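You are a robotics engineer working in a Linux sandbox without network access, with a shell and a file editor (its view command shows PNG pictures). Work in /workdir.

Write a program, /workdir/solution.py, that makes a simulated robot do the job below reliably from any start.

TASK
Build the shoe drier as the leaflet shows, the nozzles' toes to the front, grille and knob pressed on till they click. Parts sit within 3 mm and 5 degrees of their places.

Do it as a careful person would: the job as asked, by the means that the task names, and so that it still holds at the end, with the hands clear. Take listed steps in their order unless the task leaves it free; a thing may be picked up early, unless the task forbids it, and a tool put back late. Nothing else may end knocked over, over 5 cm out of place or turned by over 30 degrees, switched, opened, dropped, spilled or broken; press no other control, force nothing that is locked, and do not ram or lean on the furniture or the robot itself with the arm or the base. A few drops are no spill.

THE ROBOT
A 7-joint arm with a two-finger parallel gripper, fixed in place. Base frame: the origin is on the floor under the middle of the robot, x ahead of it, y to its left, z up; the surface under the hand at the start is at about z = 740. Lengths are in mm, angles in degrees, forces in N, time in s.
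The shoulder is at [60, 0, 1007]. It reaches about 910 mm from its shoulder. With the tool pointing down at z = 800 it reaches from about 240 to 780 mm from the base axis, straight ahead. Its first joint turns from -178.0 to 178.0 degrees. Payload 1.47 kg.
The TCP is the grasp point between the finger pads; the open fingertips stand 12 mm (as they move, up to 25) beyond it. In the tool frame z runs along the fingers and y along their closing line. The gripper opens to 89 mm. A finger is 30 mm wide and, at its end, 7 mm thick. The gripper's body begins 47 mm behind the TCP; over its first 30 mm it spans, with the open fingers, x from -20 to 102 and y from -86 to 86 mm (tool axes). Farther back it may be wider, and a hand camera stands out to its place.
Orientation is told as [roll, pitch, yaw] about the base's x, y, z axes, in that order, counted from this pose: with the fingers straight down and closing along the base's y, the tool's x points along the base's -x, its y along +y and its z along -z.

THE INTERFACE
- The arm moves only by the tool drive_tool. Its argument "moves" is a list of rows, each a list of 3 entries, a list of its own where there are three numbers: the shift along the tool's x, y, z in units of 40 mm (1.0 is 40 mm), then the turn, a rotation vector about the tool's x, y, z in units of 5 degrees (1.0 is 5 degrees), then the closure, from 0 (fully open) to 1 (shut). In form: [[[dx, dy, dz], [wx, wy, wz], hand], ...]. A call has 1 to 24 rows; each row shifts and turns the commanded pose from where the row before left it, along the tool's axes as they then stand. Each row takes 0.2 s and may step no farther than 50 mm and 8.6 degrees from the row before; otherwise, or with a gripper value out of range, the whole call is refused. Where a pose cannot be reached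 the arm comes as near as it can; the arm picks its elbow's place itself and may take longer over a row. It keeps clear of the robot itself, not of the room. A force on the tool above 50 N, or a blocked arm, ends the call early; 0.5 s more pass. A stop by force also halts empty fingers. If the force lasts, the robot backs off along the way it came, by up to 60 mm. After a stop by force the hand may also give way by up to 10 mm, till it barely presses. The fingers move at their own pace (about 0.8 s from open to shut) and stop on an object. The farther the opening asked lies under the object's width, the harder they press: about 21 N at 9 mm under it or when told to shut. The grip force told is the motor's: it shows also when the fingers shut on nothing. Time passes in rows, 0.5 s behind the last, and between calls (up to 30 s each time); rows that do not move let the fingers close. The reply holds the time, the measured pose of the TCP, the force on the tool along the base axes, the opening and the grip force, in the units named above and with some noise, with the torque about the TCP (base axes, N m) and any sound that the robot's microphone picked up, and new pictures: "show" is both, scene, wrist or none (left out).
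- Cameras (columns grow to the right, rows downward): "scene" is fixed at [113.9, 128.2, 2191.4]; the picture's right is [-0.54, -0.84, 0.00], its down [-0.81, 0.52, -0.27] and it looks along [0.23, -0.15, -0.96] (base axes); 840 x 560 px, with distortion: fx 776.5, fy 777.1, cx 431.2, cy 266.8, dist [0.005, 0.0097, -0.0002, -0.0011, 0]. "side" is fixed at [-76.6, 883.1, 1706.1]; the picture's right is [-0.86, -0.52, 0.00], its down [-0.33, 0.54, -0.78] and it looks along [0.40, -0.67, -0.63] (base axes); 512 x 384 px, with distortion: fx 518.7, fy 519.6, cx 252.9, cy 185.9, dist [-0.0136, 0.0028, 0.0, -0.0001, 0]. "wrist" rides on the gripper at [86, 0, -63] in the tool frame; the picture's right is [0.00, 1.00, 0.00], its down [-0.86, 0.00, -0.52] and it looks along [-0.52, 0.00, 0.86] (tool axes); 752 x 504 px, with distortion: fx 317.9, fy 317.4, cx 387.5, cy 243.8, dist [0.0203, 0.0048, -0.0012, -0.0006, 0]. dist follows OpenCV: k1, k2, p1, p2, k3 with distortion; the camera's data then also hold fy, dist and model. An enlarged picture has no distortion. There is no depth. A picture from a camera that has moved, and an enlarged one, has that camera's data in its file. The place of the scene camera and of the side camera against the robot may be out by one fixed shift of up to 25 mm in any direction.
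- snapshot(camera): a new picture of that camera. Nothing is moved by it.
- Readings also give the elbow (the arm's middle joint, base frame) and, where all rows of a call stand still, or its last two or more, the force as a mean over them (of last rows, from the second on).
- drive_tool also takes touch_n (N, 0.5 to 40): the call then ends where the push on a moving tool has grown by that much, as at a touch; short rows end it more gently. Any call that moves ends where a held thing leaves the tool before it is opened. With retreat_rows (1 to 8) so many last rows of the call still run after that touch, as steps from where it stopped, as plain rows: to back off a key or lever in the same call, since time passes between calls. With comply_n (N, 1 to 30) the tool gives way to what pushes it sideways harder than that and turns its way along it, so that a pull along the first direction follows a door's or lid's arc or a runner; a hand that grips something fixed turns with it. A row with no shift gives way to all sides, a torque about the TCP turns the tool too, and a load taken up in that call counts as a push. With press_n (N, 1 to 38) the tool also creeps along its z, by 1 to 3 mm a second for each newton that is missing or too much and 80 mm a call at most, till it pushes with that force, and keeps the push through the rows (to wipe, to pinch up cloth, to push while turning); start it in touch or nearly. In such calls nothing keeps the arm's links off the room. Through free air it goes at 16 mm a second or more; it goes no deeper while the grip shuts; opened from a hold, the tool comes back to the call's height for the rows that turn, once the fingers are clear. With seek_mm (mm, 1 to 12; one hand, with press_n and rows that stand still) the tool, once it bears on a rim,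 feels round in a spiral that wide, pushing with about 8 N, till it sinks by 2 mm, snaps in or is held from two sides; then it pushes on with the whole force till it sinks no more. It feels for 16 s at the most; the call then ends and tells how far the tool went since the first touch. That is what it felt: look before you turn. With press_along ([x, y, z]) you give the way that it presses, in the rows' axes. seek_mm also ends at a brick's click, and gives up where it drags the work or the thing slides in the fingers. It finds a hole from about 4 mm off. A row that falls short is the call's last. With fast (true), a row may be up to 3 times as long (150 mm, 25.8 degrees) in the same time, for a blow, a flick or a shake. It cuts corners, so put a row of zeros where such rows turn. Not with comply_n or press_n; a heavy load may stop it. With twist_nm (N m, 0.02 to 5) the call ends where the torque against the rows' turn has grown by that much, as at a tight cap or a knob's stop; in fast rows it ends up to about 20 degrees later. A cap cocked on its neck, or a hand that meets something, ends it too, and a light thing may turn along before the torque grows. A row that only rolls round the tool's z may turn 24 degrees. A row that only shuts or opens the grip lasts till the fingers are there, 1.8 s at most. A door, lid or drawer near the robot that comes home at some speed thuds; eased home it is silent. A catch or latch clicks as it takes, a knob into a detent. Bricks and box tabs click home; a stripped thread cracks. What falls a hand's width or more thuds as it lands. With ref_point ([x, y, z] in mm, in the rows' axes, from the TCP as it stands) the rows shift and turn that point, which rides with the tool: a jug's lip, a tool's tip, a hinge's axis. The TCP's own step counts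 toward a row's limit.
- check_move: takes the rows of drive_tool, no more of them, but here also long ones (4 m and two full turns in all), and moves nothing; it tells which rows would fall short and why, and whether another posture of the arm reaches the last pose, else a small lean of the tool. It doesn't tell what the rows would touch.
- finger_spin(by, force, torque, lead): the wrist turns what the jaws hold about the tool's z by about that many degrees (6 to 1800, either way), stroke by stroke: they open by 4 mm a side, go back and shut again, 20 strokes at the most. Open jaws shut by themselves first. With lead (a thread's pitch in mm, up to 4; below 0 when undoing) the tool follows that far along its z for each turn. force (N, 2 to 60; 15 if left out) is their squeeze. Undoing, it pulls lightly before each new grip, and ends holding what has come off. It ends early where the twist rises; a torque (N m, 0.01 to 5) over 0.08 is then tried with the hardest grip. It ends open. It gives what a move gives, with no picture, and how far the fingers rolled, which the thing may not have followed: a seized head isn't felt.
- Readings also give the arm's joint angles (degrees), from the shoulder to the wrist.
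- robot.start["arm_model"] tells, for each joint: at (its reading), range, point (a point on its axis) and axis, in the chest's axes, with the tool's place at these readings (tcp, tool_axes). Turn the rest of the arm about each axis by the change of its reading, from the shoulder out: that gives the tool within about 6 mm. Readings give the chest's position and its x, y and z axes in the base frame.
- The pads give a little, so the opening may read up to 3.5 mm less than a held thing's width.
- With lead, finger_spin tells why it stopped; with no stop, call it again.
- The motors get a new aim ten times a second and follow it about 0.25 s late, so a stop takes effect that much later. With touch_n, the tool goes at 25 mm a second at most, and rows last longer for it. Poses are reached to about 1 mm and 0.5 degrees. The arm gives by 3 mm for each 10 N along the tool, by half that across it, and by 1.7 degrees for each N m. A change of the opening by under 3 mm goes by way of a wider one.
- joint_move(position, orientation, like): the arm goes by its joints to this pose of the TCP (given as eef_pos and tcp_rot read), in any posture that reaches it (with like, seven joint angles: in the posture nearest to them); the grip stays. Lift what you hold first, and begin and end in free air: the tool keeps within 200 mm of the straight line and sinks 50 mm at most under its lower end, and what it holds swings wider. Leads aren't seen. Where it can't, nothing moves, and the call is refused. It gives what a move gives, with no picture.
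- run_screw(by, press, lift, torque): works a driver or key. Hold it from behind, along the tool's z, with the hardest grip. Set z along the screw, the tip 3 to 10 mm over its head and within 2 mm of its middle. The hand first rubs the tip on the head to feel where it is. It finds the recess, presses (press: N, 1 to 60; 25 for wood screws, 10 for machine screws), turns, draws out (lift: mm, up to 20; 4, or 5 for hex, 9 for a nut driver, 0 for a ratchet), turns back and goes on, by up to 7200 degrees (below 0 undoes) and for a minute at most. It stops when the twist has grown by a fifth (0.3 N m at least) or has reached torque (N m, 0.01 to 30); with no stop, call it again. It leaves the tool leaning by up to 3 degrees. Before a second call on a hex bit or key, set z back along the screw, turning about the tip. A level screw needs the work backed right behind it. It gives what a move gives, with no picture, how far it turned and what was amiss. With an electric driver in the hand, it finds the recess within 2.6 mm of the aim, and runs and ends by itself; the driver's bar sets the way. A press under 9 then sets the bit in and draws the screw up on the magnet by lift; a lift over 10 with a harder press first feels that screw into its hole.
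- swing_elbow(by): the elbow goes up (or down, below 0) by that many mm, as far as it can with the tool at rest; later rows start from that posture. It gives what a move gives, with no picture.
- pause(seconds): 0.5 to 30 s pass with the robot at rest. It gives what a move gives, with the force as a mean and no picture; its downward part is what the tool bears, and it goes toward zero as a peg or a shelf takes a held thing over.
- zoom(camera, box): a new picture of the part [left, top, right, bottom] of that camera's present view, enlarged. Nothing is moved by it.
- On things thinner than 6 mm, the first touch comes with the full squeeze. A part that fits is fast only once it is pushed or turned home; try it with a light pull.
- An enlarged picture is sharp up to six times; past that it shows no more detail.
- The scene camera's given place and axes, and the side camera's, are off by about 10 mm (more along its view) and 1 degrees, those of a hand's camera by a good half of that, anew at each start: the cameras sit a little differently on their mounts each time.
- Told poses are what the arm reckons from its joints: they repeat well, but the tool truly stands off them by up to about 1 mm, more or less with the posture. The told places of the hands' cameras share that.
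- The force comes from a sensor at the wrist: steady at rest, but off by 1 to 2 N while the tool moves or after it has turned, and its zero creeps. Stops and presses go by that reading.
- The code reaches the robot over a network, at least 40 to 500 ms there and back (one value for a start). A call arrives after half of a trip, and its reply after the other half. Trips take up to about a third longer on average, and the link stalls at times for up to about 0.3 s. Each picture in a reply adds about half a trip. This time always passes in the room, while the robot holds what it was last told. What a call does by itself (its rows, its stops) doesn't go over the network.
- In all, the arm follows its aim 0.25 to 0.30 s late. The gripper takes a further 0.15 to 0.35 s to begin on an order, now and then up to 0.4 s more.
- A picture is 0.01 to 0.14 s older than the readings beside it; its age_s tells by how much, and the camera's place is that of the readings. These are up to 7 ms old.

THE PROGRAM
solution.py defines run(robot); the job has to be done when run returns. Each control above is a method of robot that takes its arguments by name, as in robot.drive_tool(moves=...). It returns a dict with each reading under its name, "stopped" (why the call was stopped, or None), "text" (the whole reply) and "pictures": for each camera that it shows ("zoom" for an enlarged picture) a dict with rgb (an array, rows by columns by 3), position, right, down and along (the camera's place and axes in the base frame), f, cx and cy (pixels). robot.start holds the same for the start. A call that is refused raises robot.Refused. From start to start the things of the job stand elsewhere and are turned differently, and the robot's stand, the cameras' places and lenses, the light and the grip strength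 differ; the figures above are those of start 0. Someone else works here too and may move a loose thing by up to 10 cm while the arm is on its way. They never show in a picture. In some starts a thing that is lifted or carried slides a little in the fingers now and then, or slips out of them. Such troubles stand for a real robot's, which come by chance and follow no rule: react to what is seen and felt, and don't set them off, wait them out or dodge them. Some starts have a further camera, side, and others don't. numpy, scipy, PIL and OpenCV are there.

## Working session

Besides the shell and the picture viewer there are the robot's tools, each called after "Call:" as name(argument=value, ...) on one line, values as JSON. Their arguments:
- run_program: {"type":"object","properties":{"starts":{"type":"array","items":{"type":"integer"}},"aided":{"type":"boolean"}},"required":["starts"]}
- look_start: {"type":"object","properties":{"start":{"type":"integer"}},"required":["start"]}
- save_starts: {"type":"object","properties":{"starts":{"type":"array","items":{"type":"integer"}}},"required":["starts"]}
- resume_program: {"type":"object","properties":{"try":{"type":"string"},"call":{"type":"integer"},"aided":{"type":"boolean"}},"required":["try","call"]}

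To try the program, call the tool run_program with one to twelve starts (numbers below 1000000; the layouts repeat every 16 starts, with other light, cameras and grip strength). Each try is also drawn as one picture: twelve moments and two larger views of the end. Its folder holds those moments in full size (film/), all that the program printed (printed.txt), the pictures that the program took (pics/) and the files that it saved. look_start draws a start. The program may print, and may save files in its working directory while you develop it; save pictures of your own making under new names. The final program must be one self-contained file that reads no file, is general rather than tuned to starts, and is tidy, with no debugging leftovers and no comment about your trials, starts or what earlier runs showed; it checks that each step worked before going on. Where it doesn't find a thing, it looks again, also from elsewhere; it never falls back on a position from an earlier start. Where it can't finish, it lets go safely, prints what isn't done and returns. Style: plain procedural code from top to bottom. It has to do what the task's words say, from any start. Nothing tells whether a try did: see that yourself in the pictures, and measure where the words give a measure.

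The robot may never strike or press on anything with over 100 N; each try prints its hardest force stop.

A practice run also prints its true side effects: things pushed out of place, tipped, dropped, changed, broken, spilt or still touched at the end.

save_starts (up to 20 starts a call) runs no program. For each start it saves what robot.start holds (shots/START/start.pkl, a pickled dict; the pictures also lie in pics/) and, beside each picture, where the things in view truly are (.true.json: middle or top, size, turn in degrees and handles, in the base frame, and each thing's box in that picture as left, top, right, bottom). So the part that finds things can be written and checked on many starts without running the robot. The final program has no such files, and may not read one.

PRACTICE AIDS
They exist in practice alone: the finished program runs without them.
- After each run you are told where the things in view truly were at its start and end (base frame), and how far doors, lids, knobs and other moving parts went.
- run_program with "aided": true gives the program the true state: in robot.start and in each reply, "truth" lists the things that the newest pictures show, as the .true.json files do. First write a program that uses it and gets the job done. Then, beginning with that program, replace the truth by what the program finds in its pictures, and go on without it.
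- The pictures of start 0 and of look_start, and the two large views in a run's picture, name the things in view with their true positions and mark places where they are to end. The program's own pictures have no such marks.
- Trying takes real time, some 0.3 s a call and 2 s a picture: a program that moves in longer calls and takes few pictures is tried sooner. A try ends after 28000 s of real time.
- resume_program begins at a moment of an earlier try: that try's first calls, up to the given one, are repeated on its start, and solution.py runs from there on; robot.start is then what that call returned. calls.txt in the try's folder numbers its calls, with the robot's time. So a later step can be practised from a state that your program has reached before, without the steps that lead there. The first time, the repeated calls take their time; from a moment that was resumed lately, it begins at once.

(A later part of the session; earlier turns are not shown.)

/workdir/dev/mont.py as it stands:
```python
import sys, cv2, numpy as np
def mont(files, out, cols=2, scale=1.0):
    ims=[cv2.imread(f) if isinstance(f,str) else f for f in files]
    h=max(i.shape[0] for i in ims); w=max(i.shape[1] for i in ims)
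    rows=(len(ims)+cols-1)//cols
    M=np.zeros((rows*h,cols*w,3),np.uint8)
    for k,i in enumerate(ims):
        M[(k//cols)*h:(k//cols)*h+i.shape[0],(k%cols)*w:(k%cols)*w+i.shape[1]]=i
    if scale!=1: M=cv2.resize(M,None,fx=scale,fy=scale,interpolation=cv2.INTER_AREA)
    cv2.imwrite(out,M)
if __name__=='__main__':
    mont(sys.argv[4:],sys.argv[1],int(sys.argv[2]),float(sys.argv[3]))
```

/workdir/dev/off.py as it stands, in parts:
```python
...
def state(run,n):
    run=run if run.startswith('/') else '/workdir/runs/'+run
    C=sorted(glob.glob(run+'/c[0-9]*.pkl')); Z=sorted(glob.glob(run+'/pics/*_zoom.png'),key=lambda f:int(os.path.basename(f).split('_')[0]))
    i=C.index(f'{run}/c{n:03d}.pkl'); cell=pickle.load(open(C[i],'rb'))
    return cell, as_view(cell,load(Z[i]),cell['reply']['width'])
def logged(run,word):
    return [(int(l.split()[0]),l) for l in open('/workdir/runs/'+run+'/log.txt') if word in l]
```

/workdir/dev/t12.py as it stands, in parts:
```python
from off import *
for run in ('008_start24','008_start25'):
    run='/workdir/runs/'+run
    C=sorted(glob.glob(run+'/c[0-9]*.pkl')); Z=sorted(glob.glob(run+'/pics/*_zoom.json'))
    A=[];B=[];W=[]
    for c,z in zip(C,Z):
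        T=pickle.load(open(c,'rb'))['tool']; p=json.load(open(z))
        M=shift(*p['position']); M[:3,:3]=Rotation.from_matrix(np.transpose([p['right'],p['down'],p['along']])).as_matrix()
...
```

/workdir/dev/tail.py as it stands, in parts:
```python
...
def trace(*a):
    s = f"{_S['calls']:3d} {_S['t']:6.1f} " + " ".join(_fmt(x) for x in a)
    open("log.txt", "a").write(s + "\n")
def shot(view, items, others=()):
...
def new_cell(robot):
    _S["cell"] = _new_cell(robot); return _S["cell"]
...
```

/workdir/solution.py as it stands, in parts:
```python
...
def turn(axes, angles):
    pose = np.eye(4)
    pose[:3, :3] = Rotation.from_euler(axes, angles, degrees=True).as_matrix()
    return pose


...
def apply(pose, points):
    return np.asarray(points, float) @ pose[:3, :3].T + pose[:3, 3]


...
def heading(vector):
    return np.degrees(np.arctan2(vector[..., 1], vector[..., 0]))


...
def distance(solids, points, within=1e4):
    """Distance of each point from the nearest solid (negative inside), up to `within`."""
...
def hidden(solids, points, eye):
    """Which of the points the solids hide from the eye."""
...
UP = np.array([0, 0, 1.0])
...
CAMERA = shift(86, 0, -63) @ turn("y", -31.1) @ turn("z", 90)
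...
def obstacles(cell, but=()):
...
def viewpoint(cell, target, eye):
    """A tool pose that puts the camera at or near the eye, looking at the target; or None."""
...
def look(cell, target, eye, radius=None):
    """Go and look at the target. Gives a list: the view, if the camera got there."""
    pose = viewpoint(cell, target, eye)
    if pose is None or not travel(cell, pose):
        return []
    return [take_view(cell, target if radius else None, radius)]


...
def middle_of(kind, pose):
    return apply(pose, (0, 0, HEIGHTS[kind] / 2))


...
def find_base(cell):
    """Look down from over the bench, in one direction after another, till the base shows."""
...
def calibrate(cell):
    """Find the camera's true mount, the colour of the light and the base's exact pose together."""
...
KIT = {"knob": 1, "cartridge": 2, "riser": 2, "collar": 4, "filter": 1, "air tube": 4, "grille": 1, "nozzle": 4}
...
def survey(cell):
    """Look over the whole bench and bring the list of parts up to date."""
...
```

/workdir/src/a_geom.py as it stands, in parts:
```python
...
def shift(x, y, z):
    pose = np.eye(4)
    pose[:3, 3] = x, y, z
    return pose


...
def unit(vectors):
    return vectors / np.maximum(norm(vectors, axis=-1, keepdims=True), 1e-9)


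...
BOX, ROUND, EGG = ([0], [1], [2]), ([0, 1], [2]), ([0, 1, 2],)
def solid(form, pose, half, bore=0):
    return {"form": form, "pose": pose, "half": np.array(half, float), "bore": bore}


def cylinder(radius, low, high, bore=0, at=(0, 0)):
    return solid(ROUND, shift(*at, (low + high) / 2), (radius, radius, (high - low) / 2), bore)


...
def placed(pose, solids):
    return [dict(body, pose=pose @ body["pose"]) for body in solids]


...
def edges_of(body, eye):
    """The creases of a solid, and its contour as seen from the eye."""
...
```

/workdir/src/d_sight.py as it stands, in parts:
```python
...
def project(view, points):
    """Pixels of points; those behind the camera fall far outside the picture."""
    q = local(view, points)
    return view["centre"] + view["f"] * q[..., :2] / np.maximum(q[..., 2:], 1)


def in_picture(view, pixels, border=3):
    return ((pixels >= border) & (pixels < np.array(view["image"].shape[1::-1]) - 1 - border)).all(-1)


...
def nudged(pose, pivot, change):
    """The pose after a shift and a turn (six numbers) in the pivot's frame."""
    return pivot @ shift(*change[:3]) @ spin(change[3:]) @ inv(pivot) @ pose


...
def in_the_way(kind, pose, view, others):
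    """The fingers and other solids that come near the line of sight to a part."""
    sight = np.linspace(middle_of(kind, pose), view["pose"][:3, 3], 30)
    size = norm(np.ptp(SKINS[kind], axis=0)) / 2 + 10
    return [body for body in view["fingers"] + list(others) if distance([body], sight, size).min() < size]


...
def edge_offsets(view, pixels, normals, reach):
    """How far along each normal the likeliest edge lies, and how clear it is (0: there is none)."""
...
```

View /workdir/dev/o1.png

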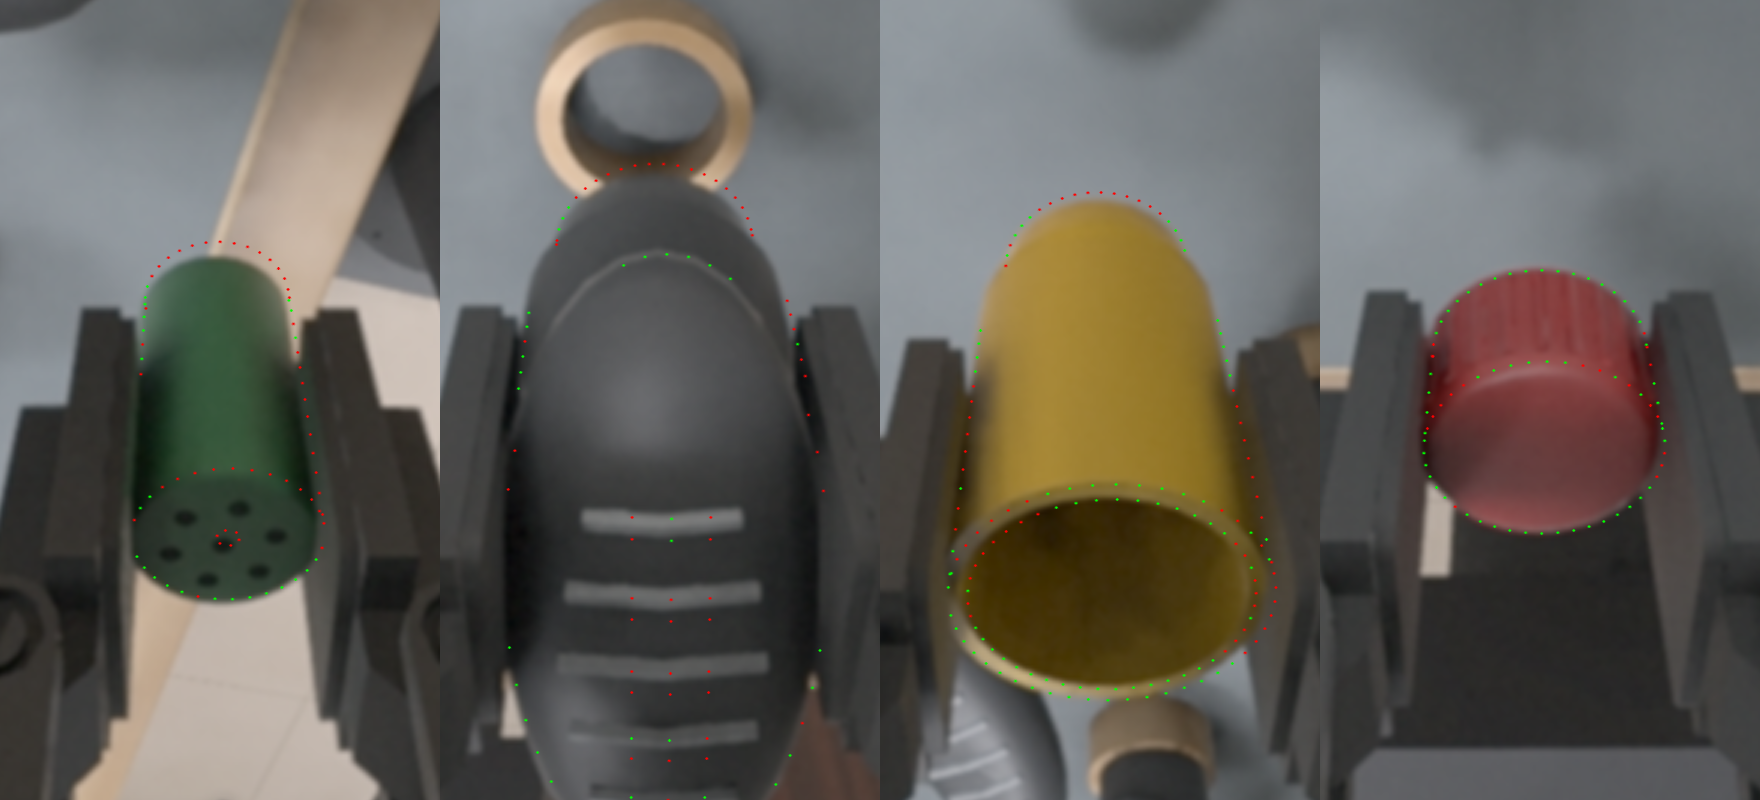

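```bash
cd /workdir && cat > dev/x1.py <<'E'

def _run(robot):
    cell = new_cell(robot)
    if not (find_base(cell) and calibrate(cell)):
        return
    survey(cell)
    for kind in KIT:
        parts = [p for p in cell["parts"] if p["kind"] == kind]
        def room(p): return distance([b for b in obstacles(cell, [p]) if b["pose"][2, 3] > cell["bench"][2, 3]], p["pose"][None, :3, 3] + 10 * UP)[0]
        chosen = [max((p for p in parts if p["pose"][2, 2] > 0.99), key=room)] + [p for p in parts if abs(p["pose"][2, 2]) < 0.5][:1]
        for part in chosen:
            middle = middle_of(kind, part["pose"])
            done = 0
            for az in (180, 90, 270, 135, 225, 45, 315, 0) if kind in ("nozzle", "cartridge", "riser", "knob") else ():
                eye = middle + apply(turn("z", heading(middle) + az), (190, 0, 110))
                pose = viewpoint(cell, middle, eye)
                if pose is None or norm((pose @ CAMERA)[:3, 3] - eye) > 70 or hidden(obstacles(cell, [part]), part["pose"][None, :3, 3] + 3 * UP, (pose @ CAMERA)[:3, 3]).any():
                    continue
                for view in look(cell, middle, eye, 50):
                    trace("side", kind, az, [i for i, p in enumerate(cell["parts"]) if p is part], shot(view, [(kind, part["pose"])]))
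                    done += 1
                if done == (4 if kind == "nozzle" else 2): break
            for view in look(cell, middle, middle + 200 * UP, 55):
                trace("side", kind, "top", [i for i, p in enumerate(cell["parts"]) if p is part], shot(view, [(kind, part["pose"])]))
E
cat src/[a-x]_*.py dev/tail.py dev/x1.py > solution.py
```

```text
(no output)
```

Call:
run_program(starts=[3,6])

```text
start 3: the program ran to its end; ended at 195 s after 86 calls; force stops 0; side effects: none; picture: runs/009_start3/film.png
truly, at the start (base frame, mm): drip collar middle [329.0, 401.0, 758.0], turned -158.0 degrees; air tube middle [372.0, 506.0, 782.0], turned 157.0 degrees; nozzle middle [400.0, -175.0, 784.0], turned -90.0 degrees; drip collar middle [363.0, 319.0, 758.0], turned 169.0 degrees; air tube middle [610.0, 243.0, 792.0], turned -5.0 degrees; nozzle middle [386.0, -269.0, 783.0], turned 117.0 degrees; drip collar middle [420.0, 421.0, 758.0], turned 58.0 degrees; air tube middle [469.0, 497.0, 782.0], turned -122.0 degrees; riser tube middle [612.0, -192.0, 782.0], turned -2.0 degrees; nozzle middle [515.0, -175.0, 784.0], turned -90.0 degrees; drip collar middle [589.0, 500.0, 748.0], turned 171.0 degrees; air tube middle [627.0, 382.0, 792.0], turned -168.0 degrees; riser tube middle [388.0, -430.0, 758.0], turned 176.0 degrees; nozzle middle [515.0, -285.0, 784.0], turned -90.0 degrees; charcoal cartridge middle [532.0, -224.0, 772.0], turned -156.0 degrees; charcoal cartridge middle [336.0, 151.0, 772.0], turned -178.0 degrees
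truly, at the end (base frame, mm): drip collar middle [329.0, 401.0, 758.0], turned -158.0 degrees; air tube middle [372.0, 506.0, 782.0], turned 157.0 degrees; nozzle middle [400.0, -175.0, 784.0], turned -90.0 degrees; drip collar middle [363.0, 319.0, 758.0], turned 169.0 degrees; air tube middle [610.0, 243.0, 792.0], turned -5.0 degrees; nozzle middle [386.0, -269.0, 783.0], turned 117.0 degrees; drip collar middle [420.0, 421.0, 758.0], turned 58.0 degrees; air tube middle [469.0, 497.0, 782.0], turned -122.0 degrees; riser tube middle [612.0, -192.0, 782.0], turned -2.0 degrees; nozzle middle [515.0, -175.0, 784.0], turned -90.0 degrees; drip collar middle [589.0, 500.0, 748.0], turned 171.0 degrees; air tube middle [627.0, 382.0, 792.0], turned -168.0 degrees; riser tube middle [388.0, -430.0, 758.0], turned 176.0 degrees; nozzle middle [515.0, -285.0, 784.0], turned -90.0 degrees; charcoal cartridge middle [532.0, -224.0, 772.0], turned -156.0 degrees; charcoal cartridge middle [336.0, 151.0, 772.0], turned -178.0 degrees

start 6: the program ran to its end; ended at 204 s after 84 calls; force stops 0; side effects: none; picture: runs/009_start6/film.png
truly, at the start (base frame, mm): drip collar middle [328.0, 421.0, 758.0], turned 146.0 degrees; air tube middle [651.0, 254.0, 792.0], turned 101.0 degrees; nozzle middle [400.0, -175.0, 784.0], turned -90.0 degrees; drip collar middle [644.0, 343.0, 758.0], turned 25.0 degrees; air tube middle [378.0, 506.0, 782.0], turned 46.0 degrees; nozzle middle [387.0, -282.0, 784.0], turned 67.0 degrees; drip collar middle [485.0, 447.0, 758.0], turned -67.0 degrees; air tube middle [571.0, 273.0, 792.0], turned 77.0 degrees; riser tube middle [425.0, -352.0, 782.0], turned -154.0 degrees; nozzle middle [515.0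, -175.0, 784.0], turned -90.0 degrees; drip collar middle [520.0, 353.0, 758.0], turned -97.0 degrees; air tube middle [620.0, 485.0, 782.0], turned 140.0 degrees; riser tube middle [478.0, -426.0, 758.0], turned 176.0 degrees; nozzle middle [515.0, -285.0, 784.0], turned -90.0 degrees; charcoal cartridge middle [346.0, -109.0, 772.0], turned -116.0 degrees; charcoal cartridge middle [433.0, -54.0, 772.0], turned 121.0 degrees
truly, at the end (base frame, mm): drip collar middle [328.0, 421.0, 758.0], turned 146.0 degrees; air tube middle [651.0, 254.0, 792.0], turned 101.0 degrees; nozzle middle [400.0, -175.0, 784.0], turned -90.0 degrees; drip collar middle [644.0, 343.0, 758.0], turned 25.0 degrees; air tube middle [378.0, 506.0, 782.0], turned 46.0 degrees; nozzle middle [387.0, -282.0, 784.0], turned 67.0 degrees; drip collar middle [485.0, 447.0, 758.0], turned -67.0 degrees; air tube middle [571.0, 273.0, 792.0], turned 77.0 degrees; riser tube middle [425.0, -352.0, 782.0], turned -154.0 degrees; nozzle middle [515.0, -175.0, 784.0], turned -90.0 degrees; drip collar middle [520.0, 353.0, 758.0], turned -97.0 degrees; air tube middle [620.0, 485.0, 782.0], turned 140.0 degrees; riser tube middle [478.0, -426.0, 758.0], turned 176.0 degrees; nozzle middle [515.0, -285.0, 784.0], turned -90.0 degrees; charcoal cartridge middle [346.0, -109.0, 772.0], turned -116.0 degrees; charcoal cartridge middle [433.0, -54.0, 772.0], turned 121.0 degrees
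```

```bash
cd /workdir && grep side runs/009_start3/log.txt runs/009_start6/log.txt | cut -d: -f2 | tr '\n' ';'; python - <<'E'
import cv2,glob,sys
sys.path.insert(0,'dev')
from mont import mont
import numpy as np
ims=[cv2.imread(f)[:,126:626] for f in sorted(glob.glob('runs/009_start3/s0*.jpg'))]
ims=[np.uint8(255*(i/255)**0.7) for i in ims]
mont(ims,'dev/o1.png',6,0.62)
E
```

```text
 37   75.2 side knob 90 [0] s001.jpg; 39   80.8 side knob 270 [0] s002.jpg; 41   84.1 side knob top [0] s003.jpg; 43   88.9 side cartridge 90 [1] s004.jpg; 46   97.5 side cartridge 225 [1] s005.jpg; 48  100.5 side cartridge top [1] s006.jpg; 51  108.7 side riser 90 [3] s007.jpg; 54  115.6 side riser 270 [3] s008.jpg; 56  119.7 side riser top [3] s009.jpg; 59  127.8 side riser 180 [18] s010.jpg; 61  132.7 side riser 270 [18] s011.jpg; 63  136.6 side riser top [18] s012.jpg; 66  146.2 side collar top [7] s013.jpg; 68  149.7 side filter top [8] s014.jpg; 70  152.6 side air tube top [10] s015.jpg; 72  156.7 side grille top [13] s016.jpg; 75  166.5 side nozzle 180 [17] s017.jpg; 78  176.6 side nozzle 90 [17] s018.jpg; 81  183.4 side nozzle 270 [17] s019.jpg; 84  191.2 side nozzle 135 [17] s020.jpg; 86  194.5 side nozzle top [17] s021.jpg; 37   85.5 side knob 90 [0] s001.jpg; 39   91.5 side knob 270 [0] s002.jpg; 41   95.9 side knob top [0] s003.jpg; 43  100.4 side cartridge 90 [2] s004.jpg; 45  106.3 side cartridge 270 [2] s005.jpg; 47  110.3 side cartridge top [2] s006.jpg; 49  116.1 side riser 180 [3] s007.jpg; 52  125.9 side riser 90 [3] s008.jpg; 54  130.1 side riser top [3] s009.jpg; 56  135.3 side riser 90 [18] s010.jpg; 59  142.7 side riser 270 [18] s011.jpg; 61  146.9 side riser top [18] s012.jpg; 64  155.2 side collar top [6] s013.jpg; 66  157.8 side filter top [8] s014.jpg; 68  161.5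 side air tube top [9] s015.jpg; 70  165.9 side grille top [13] s016.jpg; 73  174.5 side nozzle 180 [17] s017.jpg; 76  185.1 side nozzle 90 [17] s018.jpg; 79  192.3 side nozzle 270 [17] s019.jpg; 82  200.4 side nozzle 135 [17] s020.jpg; 84  204.1 side nozzle top [17] s021.jpg;
```

View /workdir/dev/o1.png

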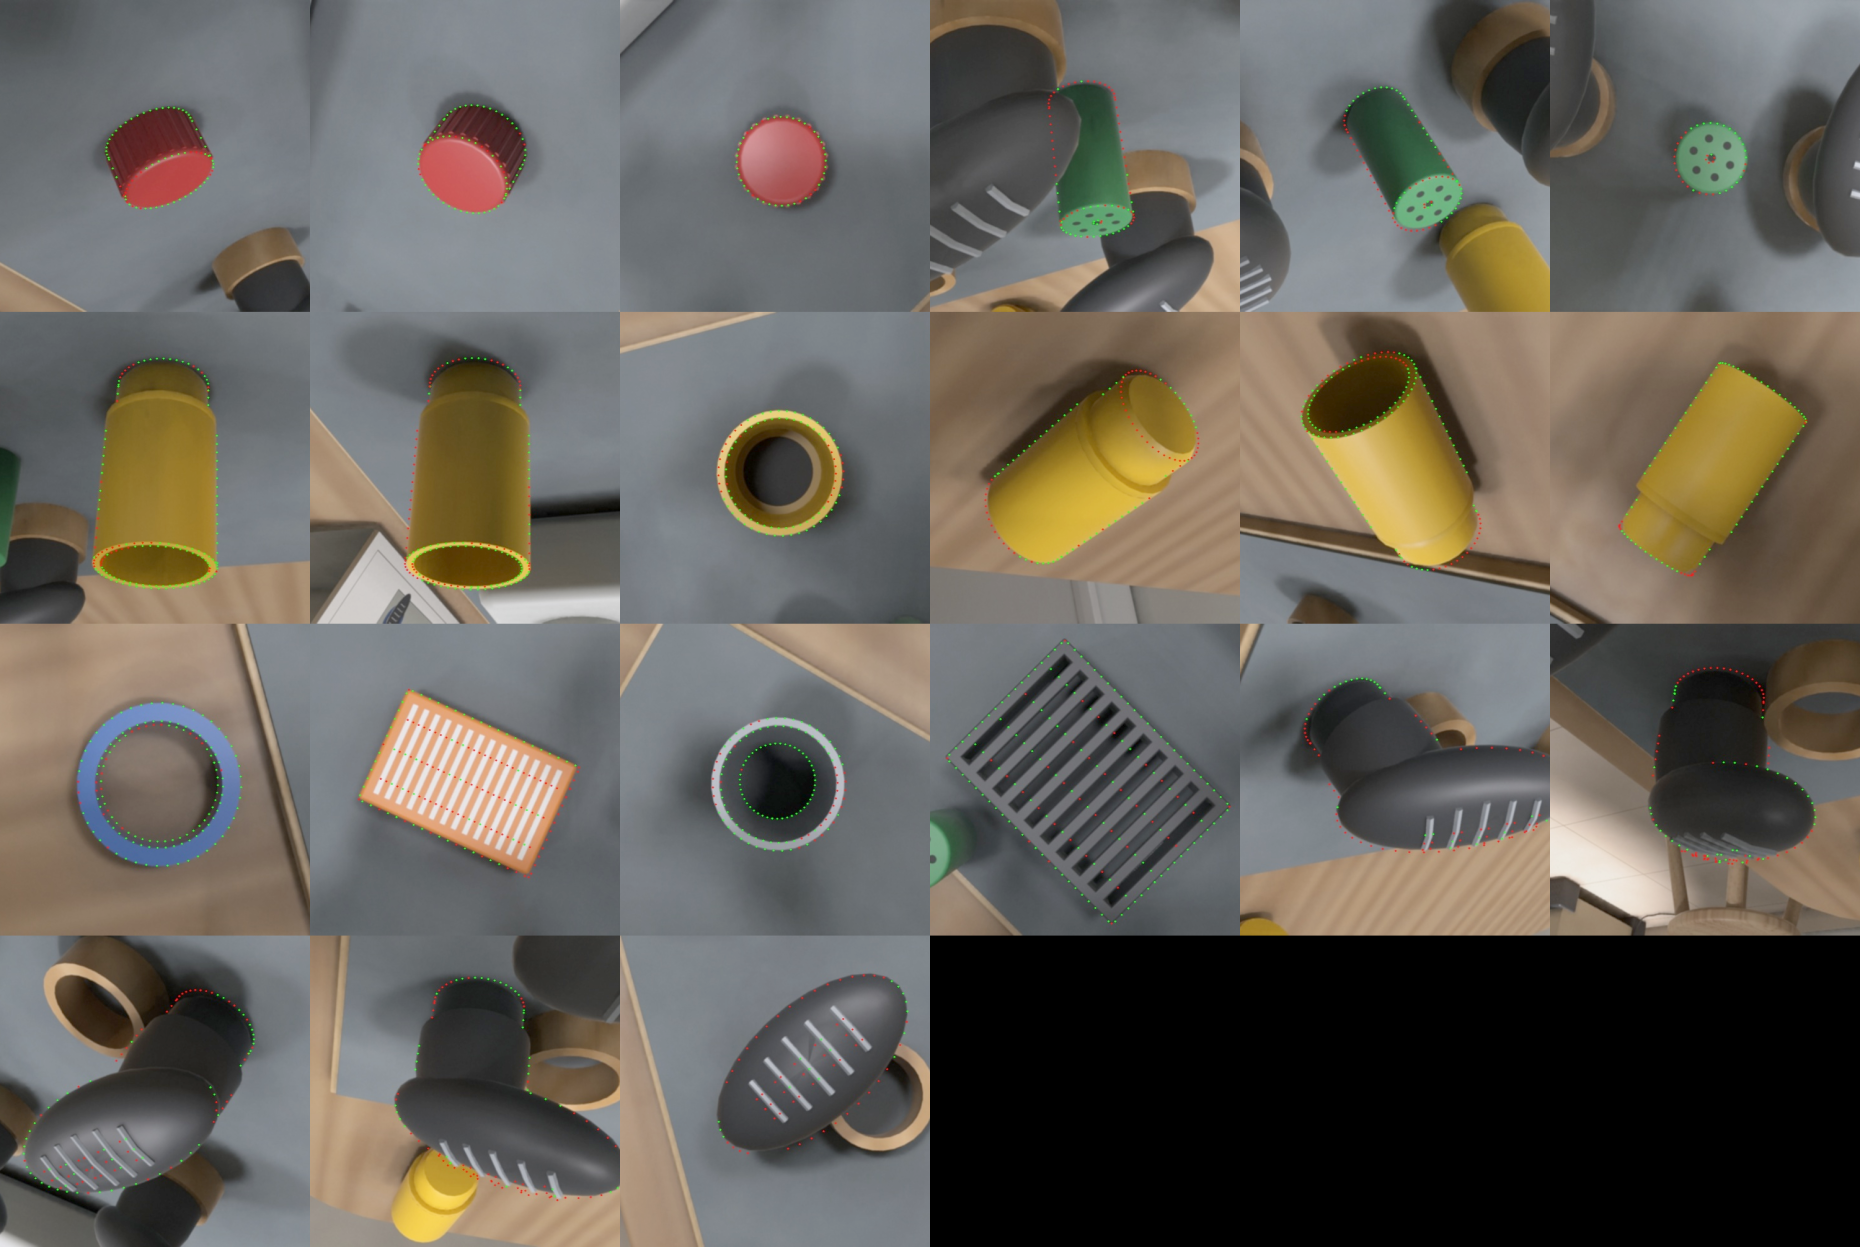

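```bash
cd /workdir/dev && cat > t14.py <<'E'
import off, sys
from off import *
def circle(radius, height, at=(0, 0)):
    angles = np.linspace(0, 2 * np.pi, 60 if radius>5 else 12, endpoint=False)[:, None] + [0, 0.01]
    return np.stack([at[0] + radius * np.cos(angles), at[1] + radius * np.sin(angles), np.full(angles.shape, height)], -1)
def line(a,b,step=3):
    a, b = np.array(a, float), np.array(b, float); count=12
    along = (np.arange(count)[:, None] + [0.5, 0.55]) / count
    return a + along[..., None] * (b - a)
off.circle=circle; off.line=line
def model(kind,p):
    if kind=='cartridge': return [cylinder(p[0],p[1],p[2])],[circle(p[3],p[2]+.1)]
    if kind=='knob': return [cylinder(p[0],p[1],p[2])],[]
    if kind=='riser': return [cylinder(p[0],p[1],p[2],p[3]),cylinder(p[4],p[5],p[1])],[]
    if kind=='air tube': return [cylinder(p[0],p[1],p[2],p[3])],[]
    if kind=='collar': return [cylinder(p[0],p[1],p[2],p[3])],[]
    if kind=='nozzle':
        H=shift(p[0],0,p[1])@turn('y',p[2]); hh=np.array(p[3:6])
        ribs=[np.array([x+s*p[13],y,p[12]+hh[2]*np.sqrt(1-(x/hh[0])**2-(y/hh[1])**2)]) for x in p[10]+p[11]*np.arange(-2,3) for s in (-1,1) for y in (-5,-2.5,0,2.5,5)]
        return [cylinder(p[6],p[7],39),cylinder(p[8],p[9],p[7]),solid(EGG,H,hh)],[apply(H,[[q,q+(0,.1,0)] for q in ribs])]
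P0={'cartridge':[10.7,1.5,44,1.3],'knob':[14.7,0,17.5],'riser':[18,15,65,15.85,15.2,2],'nozzle':[12,49.3,-21.2,38,18.9,13.5,18,15,15.2,2,4.1,8.4,1.0,1.0]}
def alledges(kind,p,pose,view):
    so,ma=model(kind,p); so=placed(pose,so); eye=view['pose'][:3,3]
    E=[apply(pose,m) for m in ma]; K=[np.ones(len(e),bool) for e in E]
    for b in so:
        e=edges_of(b,eye); E.append(e); K.append(distance([o for o in so if o is not b],e[:,0],4)>2.5)
    return np.concatenate(E),np.concatenate(K),so
for kind in sys.argv[1:]:
    inst={}
    for run in ('009_start3','009_start6'):
        for n,l in logged(run,'side '+kind):
            cell,view=state(run,n); i=int(l.split('[')[1].split(']')[0]); part=cell['parts'][i]
            view['block']=in_the_way(kind,part['pose'],view,obstacles(cell,[part]))
            inst.setdefault((run,i),[part['pose'],[]])[1].append(view)
    inst=list(inst.values()); p=np.array(P0[kind],float); V=[(k,v) for k,(_,vs) in enumerate(inst) for v in vs]
    x=np.zeros(len(p)+6*len(inst)+3*len(V)); x[:len(p)]=p
    sig=np.r_[np.full(len(p),2.),np.ravel([[3,3,0.3,.3,.3,5] if ps[2,2]>.9 else [3,3,1,3,3,3] for ps,_ in inst]),np.full(3*len(V),0.4)]; x0=x.copy()
    def poseof(x,j):
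        k=V[j][0]; c=x[len(p)+6*k:][:6]; ps=inst[k][0]
        return shift(*x[len(p)+6*len(inst)+3*j:][:3])@nudged(ps,shift(*ps[:3,3]),c)
    for reach in (7,6,5,4,3,3,2,2):
        T=[]
        for j,(k,v) in enumerate(V):
            E,K,so=alledges(kind,x[:len(p)],poseof(x,j),v); px=project(v,E)
            K&=in_picture(v,px[:,0])&~hidden(so+v['block'],E[:,0],v['pose'][:3,3])
            nn=unit(px[K,1]-px[K,0])@[[0,1],[-1,0]]; o,c=edge_offsets(v,px[K,0],nn,reach)
            T.append((K,px[K,0]+o[:,None]*nn,nn,np.sqrt(c)))
        def res(x):
            r=[((project(v,alledges(kind,x[:len(p)],poseof(x,j),v)[0][K,0])-t)*nn).sum(1)*c for j,((k,v),(K,t,nn,c)) in enumerate(zip(V,T))]
            r=np.concatenate(r); s=reach/3
            return np.r_[np.sign(r)*s*np.sqrt(np.log1p((r/s)**2))*0.7,(x-x0)/sig]
        R=least_squares(res,x,max_nfev=4); x=R.x
    sd=np.sqrt(np.diag(inv(R.jac.T@R.jac)))
    print(kind,x[:len(p)],'\n   sd',sd[:len(p)],np.std(R.fun)); print(x[len(p):len(p)+6*len(inst)].reshape(-1,6)); print(x[-3*len(V):].reshape(-1,3).T)
    ims=[]
    for j,(k,v) in enumerate(V):
        im=np.uint8(255*np.clip(v['image'][:,:,::-1]/255,0,1)**.7).copy()
        for q in project(v,alledges(kind,x[:len(p)],poseof(x,j),v)[0][T[j][0],0]): cv2.circle(im,tuple(np.round(q*16).astype(int).tolist()),12,(0,255,0),-1,cv2.LINE_AA,4)
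        ims.append(im[:,126:626])
    mont(ims[:8],f'o_{kind}.png',4,0.9)
E
(OMP_NUM_THREADS=1 python t14.py cartridge knob riser > a.txt 2>&1 &  OMP_NUM_THREADS=1 python t14.py nozzle > b.txt 2>&1; wait); cat a.txt b.txt
```

```text
cartridge [10.91  0.43 43.72  1.23] 
   sd [0.03 0.33 0.31 0.07] 0.2669774860344592
[[-0.33  0.34 -0.02 -0.09  0.08  0.46]
 [ 0.16 -1.17 -0.01 -0.2   0.   -0.04]]
[[ 0.03  0.02 -0.05  0.33  0.06 -0.38]
 [-0.09  0.05  0.05 -0.02 -0.1   0.09]
 [ 0.07 -0.14  0.04  0.12 -0.15  0.01]]
knob [15.38  0.07 16.64] 
   sd [0.04 0.33 0.32] 0.29348132205651595
[[-0.06 -0.2  -0.    0.03  0.    1.9 ]
 [ 0.22 -0.82 -0.01  0.01 -0.03  2.4 ]]
[[-0.06  0.05  0.01  0.15 -0.19  0.04]
 [-0.02 -0.03  0.04  0.06 -0.12  0.04]
 [ 0.12 -0.02 -0.1   0.15 -0.11 -0.07]]
riser [18.   14.93 64.96 15.86 15.28  2.39] 
   sd [0.02 0.29 0.28 0.03 0.03 0.31] 0.1995066442281602
[[ 0.01  0.61 -0.09 -0.06 -0.   -0.03]
 [ 0.31  0.46  0.01 -0.22 -2.62 -0.02]
 [ 0.81 -0.44  0.09 -0.07 -0.11  0.26]
 [ 0.68 -0.42 -0.18 -0.32 -2.81  0.17]]
[[-0.11 -0.08  0.19  0.07  0.04 -0.1   0.25  0.01 -0.24  0.34 -0.19 -0.14]
 [ 0.05  0.29 -0.33  0.19 -0.   -0.17  0.28 -0.01 -0.28  0.02  0.36 -0.39]
 [ 0.22 -0.45  0.08  0.05 -0.17  0.12 -0.05  0.26 -0.04  0.13 -0.24  0.09]]
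nozzle [ 11.77  49.32 -21.78  38.11  18.91  13.41  17.92  15.07  15.18   1.31   4.17   8.24  -0.01   0.41] 
   sd [0.1  0.26 0.18 0.06 0.05 0.08 0.04 0.28 0.05 0.3  0.07 0.02 0.08 0.03] 0.3244046584927749
[[-0.38  0.64 -0.17 -0.38  0.43 -0.88]
 [ 1.81 -0.44  0.16 -0.22 -1.3  -0.08]]
[[ 0.18 -0.07 -0.09  0.01 -0.03  0.27 -0.14 -0.21 -0.04  0.16]
 [ 0.25 -0.16 -0.24  0.09  0.07  0.4  -0.19 -0.3  -0.13  0.22]
 [-0.02 -0.   -0.07 -0.04 -0.17  0.47  0.18 -0.28  0.09 -0.19]]
```

View /workdir/dev/o_nozzle.png

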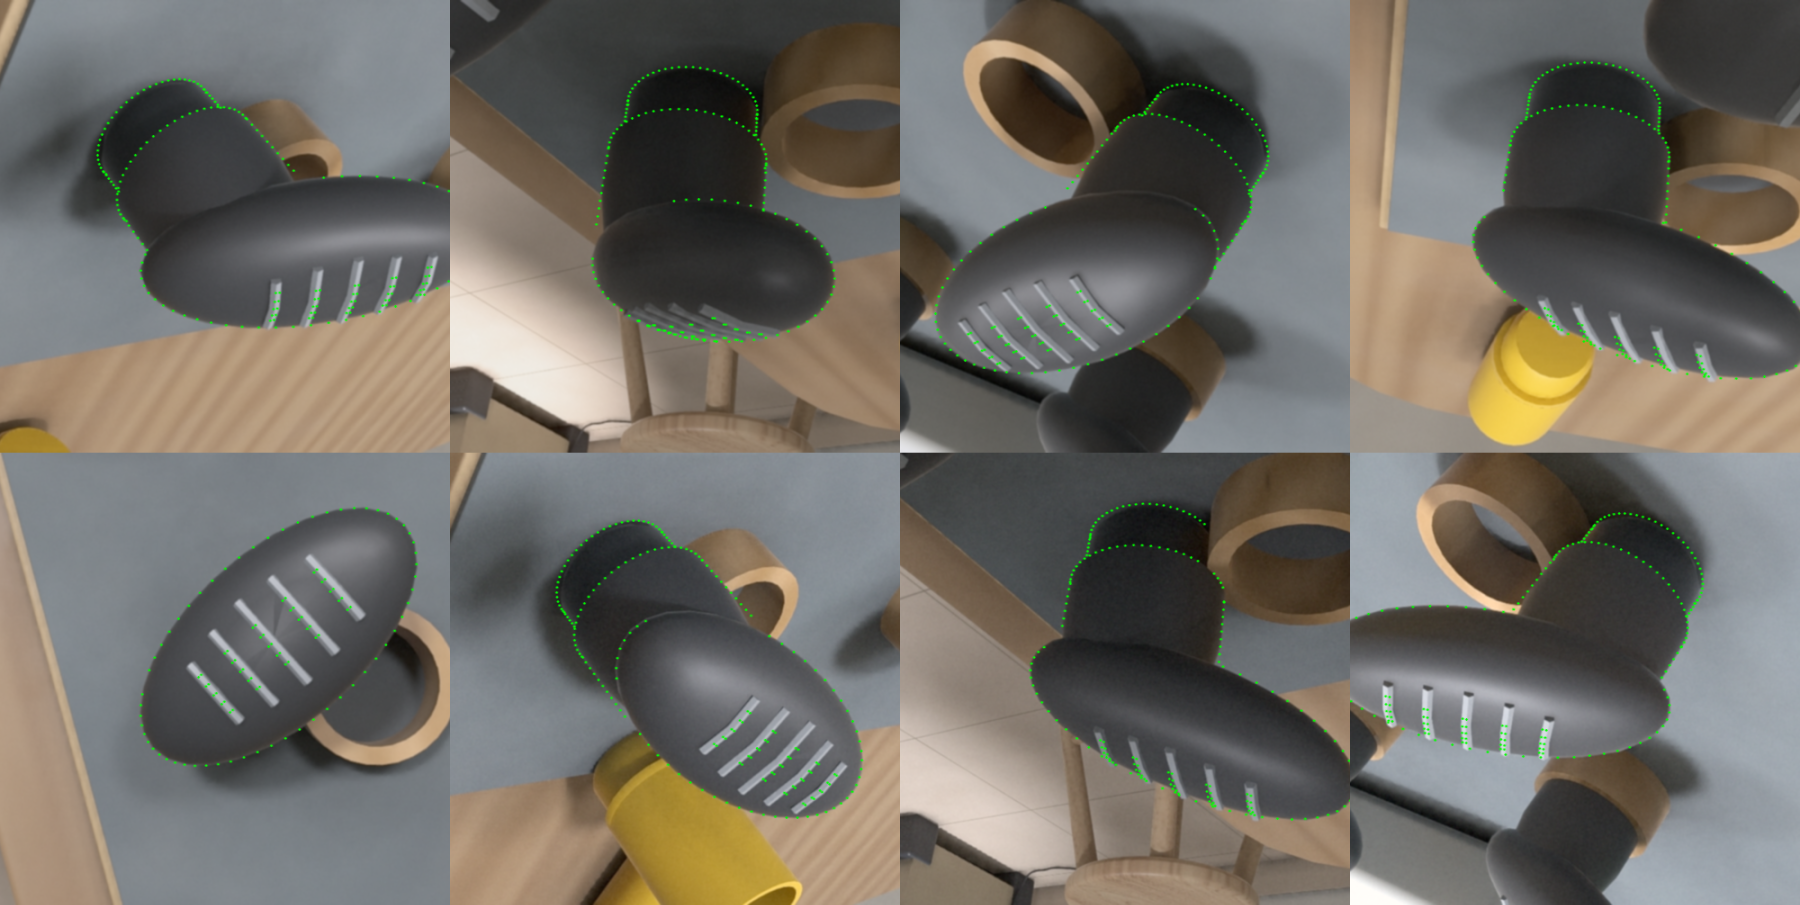

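```bash
cd /workdir/dev && python - <<'E'
s=open('t14.py').read()
s=s.replace("4.1,8.4,1.0,1.0]","5.0,8.3,0.3,1.0]")
s=s.replace("    inst=list(inst.values());","""    for run in ('008_start24','008_start25'):
        for n,l in logged(run,'grip '+kind)[::2]:
            cell,view=state(run,n); pose=cell['tool']@cell['grip']; view['block']=view['fingers']; view['hand']=1
            view['pose']=cell['tool']@CAMERA@cell['mount']
            inst[(run,n)]=[pose,[view]]
    inst=list(inst.values());""")
s=s.replace("[[3,3,0.3,.3,.3,5] if ps[2,2]>.9 else [3,3,1,3,3,3] for ps,_ in inst]","[[.7,.7,.7,1,1,1] if 'hand' in vs[0] else [3,3,0.3,.3,.3,5] if ps[2,2]>.9 else [3,3,1,3,3,3] for ps,vs in inst]")
s=s.replace("; x0=x.copy()","; x0=x.copy()\n    if kind=='nozzle': sig[13]=0.02")
s=s.replace("            nn=unit","            if 'hand' not in v and inst[k][0][2,2]>.9: K&=E[:,0,2]-poseof(x,j)[2,3]>3.2\n            nn=unit")
s=s.replace("edge_offsets(v,px[K,0],nn,reach)","edge_offsets(v,px[K,0],nn,reach)")
s=s.replace("mont(ims[:8]","mont(ims[2:6]+ims[-4:]")
open('t14.py','w').write(s)
E
(OMP_NUM_THREADS=1 python t14.py cartridge knob riser > a.txt 2>&1 &  OMP_NUM_THREADS=1 python t14.py nozzle > b.txt 2>&1; wait); cat a.txt b.txt
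```

```text
cartridge [10.9   1.92 43.57  1.22] 
   sd [0.03 0.46 0.26 0.06] 0.2560949060572396
[[-0.36  0.34  0.09 -0.11  0.09  0.15]
 [ 0.09 -1.12  0.08 -0.15  0.11  0.02]
 [ 0.16  0.67  0.24 -0.47  0.02 -0.01]
 [-0.07  0.16 -0.53  0.58 -0.89 -0.  ]
 [-0.42 -0.54 -0.17 -0.29 -0.99 -0.01]
 [ 0.67 -0.05 -0.49  0.57  0.06 -0.01]]
[[ 0.09 -0.07 -0.03  0.28  0.12 -0.4   0.05 -0.02 -0.14  0.22]
 [-0.05  0.02  0.04 -0.09 -0.01  0.09  0.22  0.05 -0.18 -0.02]
 [ 0.13 -0.04  0.07  0.18 -0.11  0.07  0.08 -0.17 -0.05 -0.16]]
knob [15.28  0.66 16.8 ] 
   sd [0.04 0.46 0.3 ] 0.30943520809184716
[[ 0.01 -0.36  0.01  0.09  0.14  2.06]
 [ 0.16 -0.98 -0.02 -0.   -0.07  1.43]
 [-0.16  0.59 -0.18 -0.31 -0.03 -0.  ]
 [-0.81 -0.86  0.21  0.39 -0.02 -0.01]]
[[ 0.02 -0.03  0.01  0.01 -0.14  0.12 -0.05 -0.26]
 [-0.03 -0.1   0.12 -0.02 -0.16  0.16  0.19 -0.28]
 [-0.05  0.12 -0.04 -0.01 -0.01 -0.03 -0.06  0.07]]
riser [18.   14.9  64.92 15.85 15.3   2.81] 
   sd [0.02 0.25 0.24 0.03 0.03 0.28] 0.1883059013880215
[[ 0.02  0.64 -0.05 -0.05 -0.01  0.39]
 [ 0.32  0.45  0.03 -0.18 -2.29 -0.02]
 [ 0.78 -0.48  0.12 -0.1  -0.09  0.82]
 [ 0.67 -0.45 -0.13 -0.24 -2.38  0.18]
 [ 0.01  0.05 -0.16 -0.59  0.41  0.  ]
 [ 0.43 -0.14  0.05 -0.03  0.24  0.  ]
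 [-0.8   0.5  -0.13  1.06 -0.3  -0.01]
 [-0.97 -0.95 -0.03 -0.68  0.06 -0.  ]]
[[-0.09 -0.09  0.18  0.05  0.06 -0.1   0.26 -0.01 -0.24  0.36 -0.22 -0.12  0.    0.14 -0.26 -0.32]
 [ 0.09  0.26 -0.34  0.2  -0.   -0.19  0.29 -0.03 -0.27  0.04  0.33 -0.38  0.02 -0.05  0.16 -0.31]
 [ 0.24 -0.45  0.11  0.06 -0.19  0.14 -0.04  0.25  0.    0.1  -0.21  0.09 -0.05  0.02 -0.04 -0.01]]
nozzle [ 11.65  49.51 -21.95  38.11  18.86  13.51  17.91  15.25  15.24   3.25   4.77   8.16  -0.31   1.  ] 
   sd [0.09 0.21 0.18 0.05 0.05 0.08 0.04 0.23 0.05 0.26 0.23 0.13 0.11 0.02] 0.2787355072703417
[[-0.36  0.82 -0.27 -0.34  0.5  -0.85]
 [ 1.85 -0.4   0.03 -0.22 -1.22 -0.12]
 [ 0.    0.36  0.08 -0.4   0.31  0.27]
 [ 0.25  0.55  0.15 -0.16  0.38  0.27]
 [ 0.04  0.2   0.05 -0.53  0.39 -0.26]
 [-0.15  0.59  0.14 -0.16  0.27  0.46]
 [-0.17 -0.36  0.62  0.52 -0.08 -0.36]
 [-0.69 -0.64  0.32  0.43  0.28  0.35]
 [-1.   -0.64  0.09  0.08  0.13  0.04]
 [-1.01 -0.28  0.07  0.36  0.14  0.45]]
[[ 0.07  0.03 -0.09 -0.1   0.08  0.24 -0.15 -0.24 -0.04  0.22  0.    0.08  0.01 -0.05 -0.05 -0.22 -0.33 -0.33]
 [ 0.28 -0.13 -0.3   0.11  0.06  0.35 -0.15 -0.28 -0.06  0.14  0.12  0.18  0.07  0.19 -0.12 -0.21 -0.21 -0.09]
 [ 0.03 -0.05 -0.28  0.01 -0.19  0.37  0.16 -0.45  0.16 -0.19  0.03  0.05  0.02  0.05  0.2   0.1   0.03  0.02]]
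```

View /workdir/dev/o_nozzle.png

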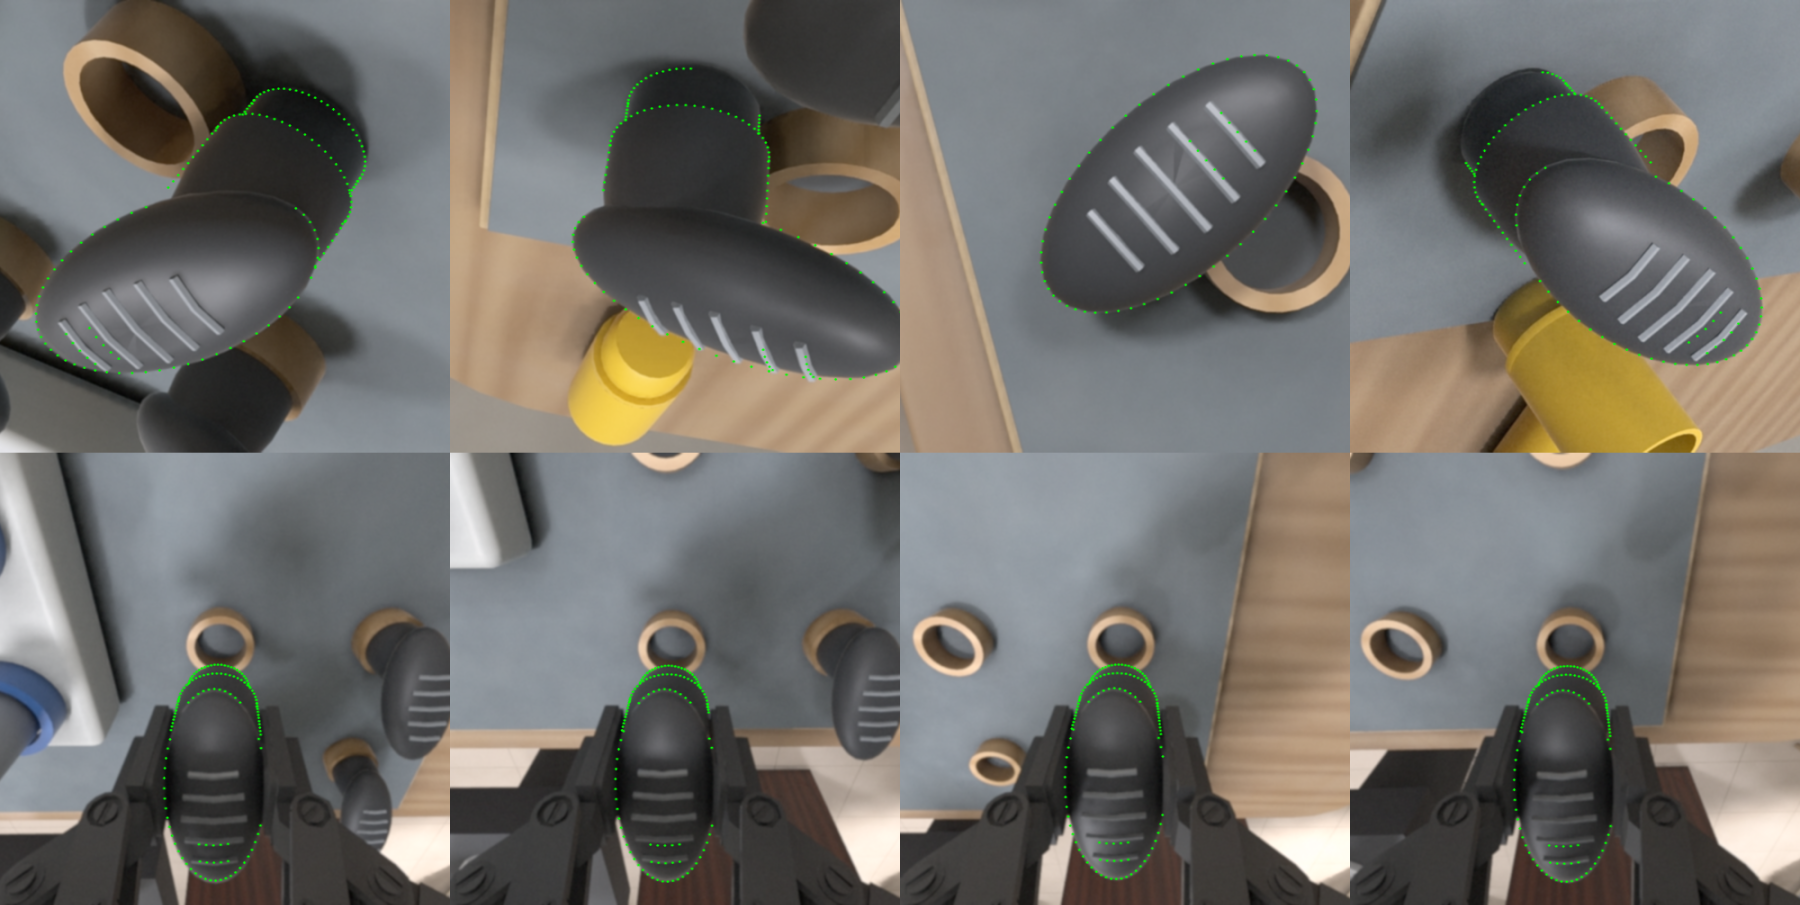

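```bash
cd /workdir/dev && cat >> t14.py <<'E'
    if kind=='nozzle':
        q=x[:len(p)]; H=shift(q[0],0,q[1])@turn('y',q[2]); xs=np.arange(-20,30,0.05)
        for h in (0,0.4,0.8,1.2):
            out=[]
            for j,(k,v) in enumerate(V):
                prof=0
                for y in (-4,-3,3,4):
                    pts=apply(poseof(x,j)@H,np.c_[xs,0*xs+y,h+q[5]*np.sqrt(1-(xs/q[3])**2-(y/q[4])**2)])
                    prof=prof+cv2.remap(v['image'].mean(-1),np.float32(project(v,pts))[None],None,cv2.INTER_CUBIC)[0]
                if unit(v['pose'][:3,3]-pts.mean(0))@(poseof(x,j)@H)[:3,2]<0.55: continue
                d=ndimage.gaussian_filter1d(prof,3,order=1); row=[]
                for c in (-12,-3.7,4.7,13,21.4):
                    m=abs(xs-c)<3.5; row+=[xs[m][d[m].argmax()],xs[m][d[m].argmin()]]
                out.append(row)
            out=np.array(out); print(h,np.median(out,0),out.std(0))
            if h==0.4: print(out)
E
OMP_NUM_THREADS=1 python t14.py nozzle | tail -20
```

```text
[[ 0.07  0.03 -0.09 -0.1   0.08  0.24 -0.15 -0.24 -0.04  0.22  0.    0.08  0.01 -0.05 -0.05 -0.22 -0.33 -0.33]
 [ 0.28 -0.13 -0.3   0.11  0.06  0.35 -0.15 -0.28 -0.06  0.14  0.12  0.18  0.07  0.19 -0.12 -0.21 -0.21 -0.09]
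 [ 0.03 -0.05 -0.28  0.01 -0.19  0.37  0.16 -0.45  0.16 -0.19  0.03  0.05  0.02  0.05  0.2   0.1   0.03  0.02]]
0 [-13.45 -11.55  -5.7   -3.5    2.15   4.5   11.05  12.9   20.9   22.15] [0.31 0.36 0.69 0.49 0.85 0.62 0.98 0.56 0.87 0.4 ]
0.4 [-13.65 -11.45  -5.9   -3.75   1.85   4.2   10.65  12.55  20.5   21.75] [0.39 0.41 0.82 0.63 0.96 0.77 1.07 0.71 0.92 0.42]
[[-14.2  -12.2   -5.45  -4.7    2.35   3.2   10.75  11.65  20.15  21.2 ]
 [-12.8  -11.25  -3.9   -2.5    4.6    5.9   12.85  14.1   21.    22.25]
 [-14.25 -12.2   -6.85  -4.65   1.2    3.25   9.5   11.75  18.25  21.3 ]
 [-14.2  -12.1   -6.3   -4.2    1.8    3.95  10.15  12.45  18.9   21.55]
 [-13.35 -11.35  -3.9   -2.6    4.     5.85  12.9   14.05  21.    22.15]
 [-13.65 -11.45  -5.95  -3.75   1.85   4.2   10.    12.55  20.55  21.75]
 [-13.7  -12.15  -5.85  -3.7    1.85   4.25  10.05  12.5   18.75  21.75]
 [-13.6  -11.45  -5.8   -3.7    1.85   4.25  11.55  12.55  20.55  21.75]
 [-13.55 -12.2   -5.9   -3.8    1.85   4.15   9.95  12.5   20.55  21.7 ]
 [-13.2  -11.1   -5.55  -3.15   2.5    4.85  10.65  13.35  21.45  22.9 ]
 [-13.8  -12.05  -6.15  -3.85   1.65   4.05   9.85  12.35  20.15  21.5 ]
 [-13.65 -11.45  -6.    -3.75   1.85   4.2   11.4   12.6   20.45  21.85]
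 [-13.65 -11.45  -5.95  -3.7    3.2    4.25  11.4   12.6   20.5   21.95]]
0.8 [-13.85 -11.65  -6.15  -4.     1.6    3.9   10.3   12.2   20.05  21.3 ] [0.5  0.5  0.96 0.76 1.03 0.92 1.12 0.87 0.96 0.53]
1.2 [-14.05 -12.05  -6.35  -4.25   1.3    3.6    9.95  11.85  19.6   20.85] [0.59 0.6  1.03 0.91 2.01 1.07 1.22 1.04 0.89 0.7 ]
```

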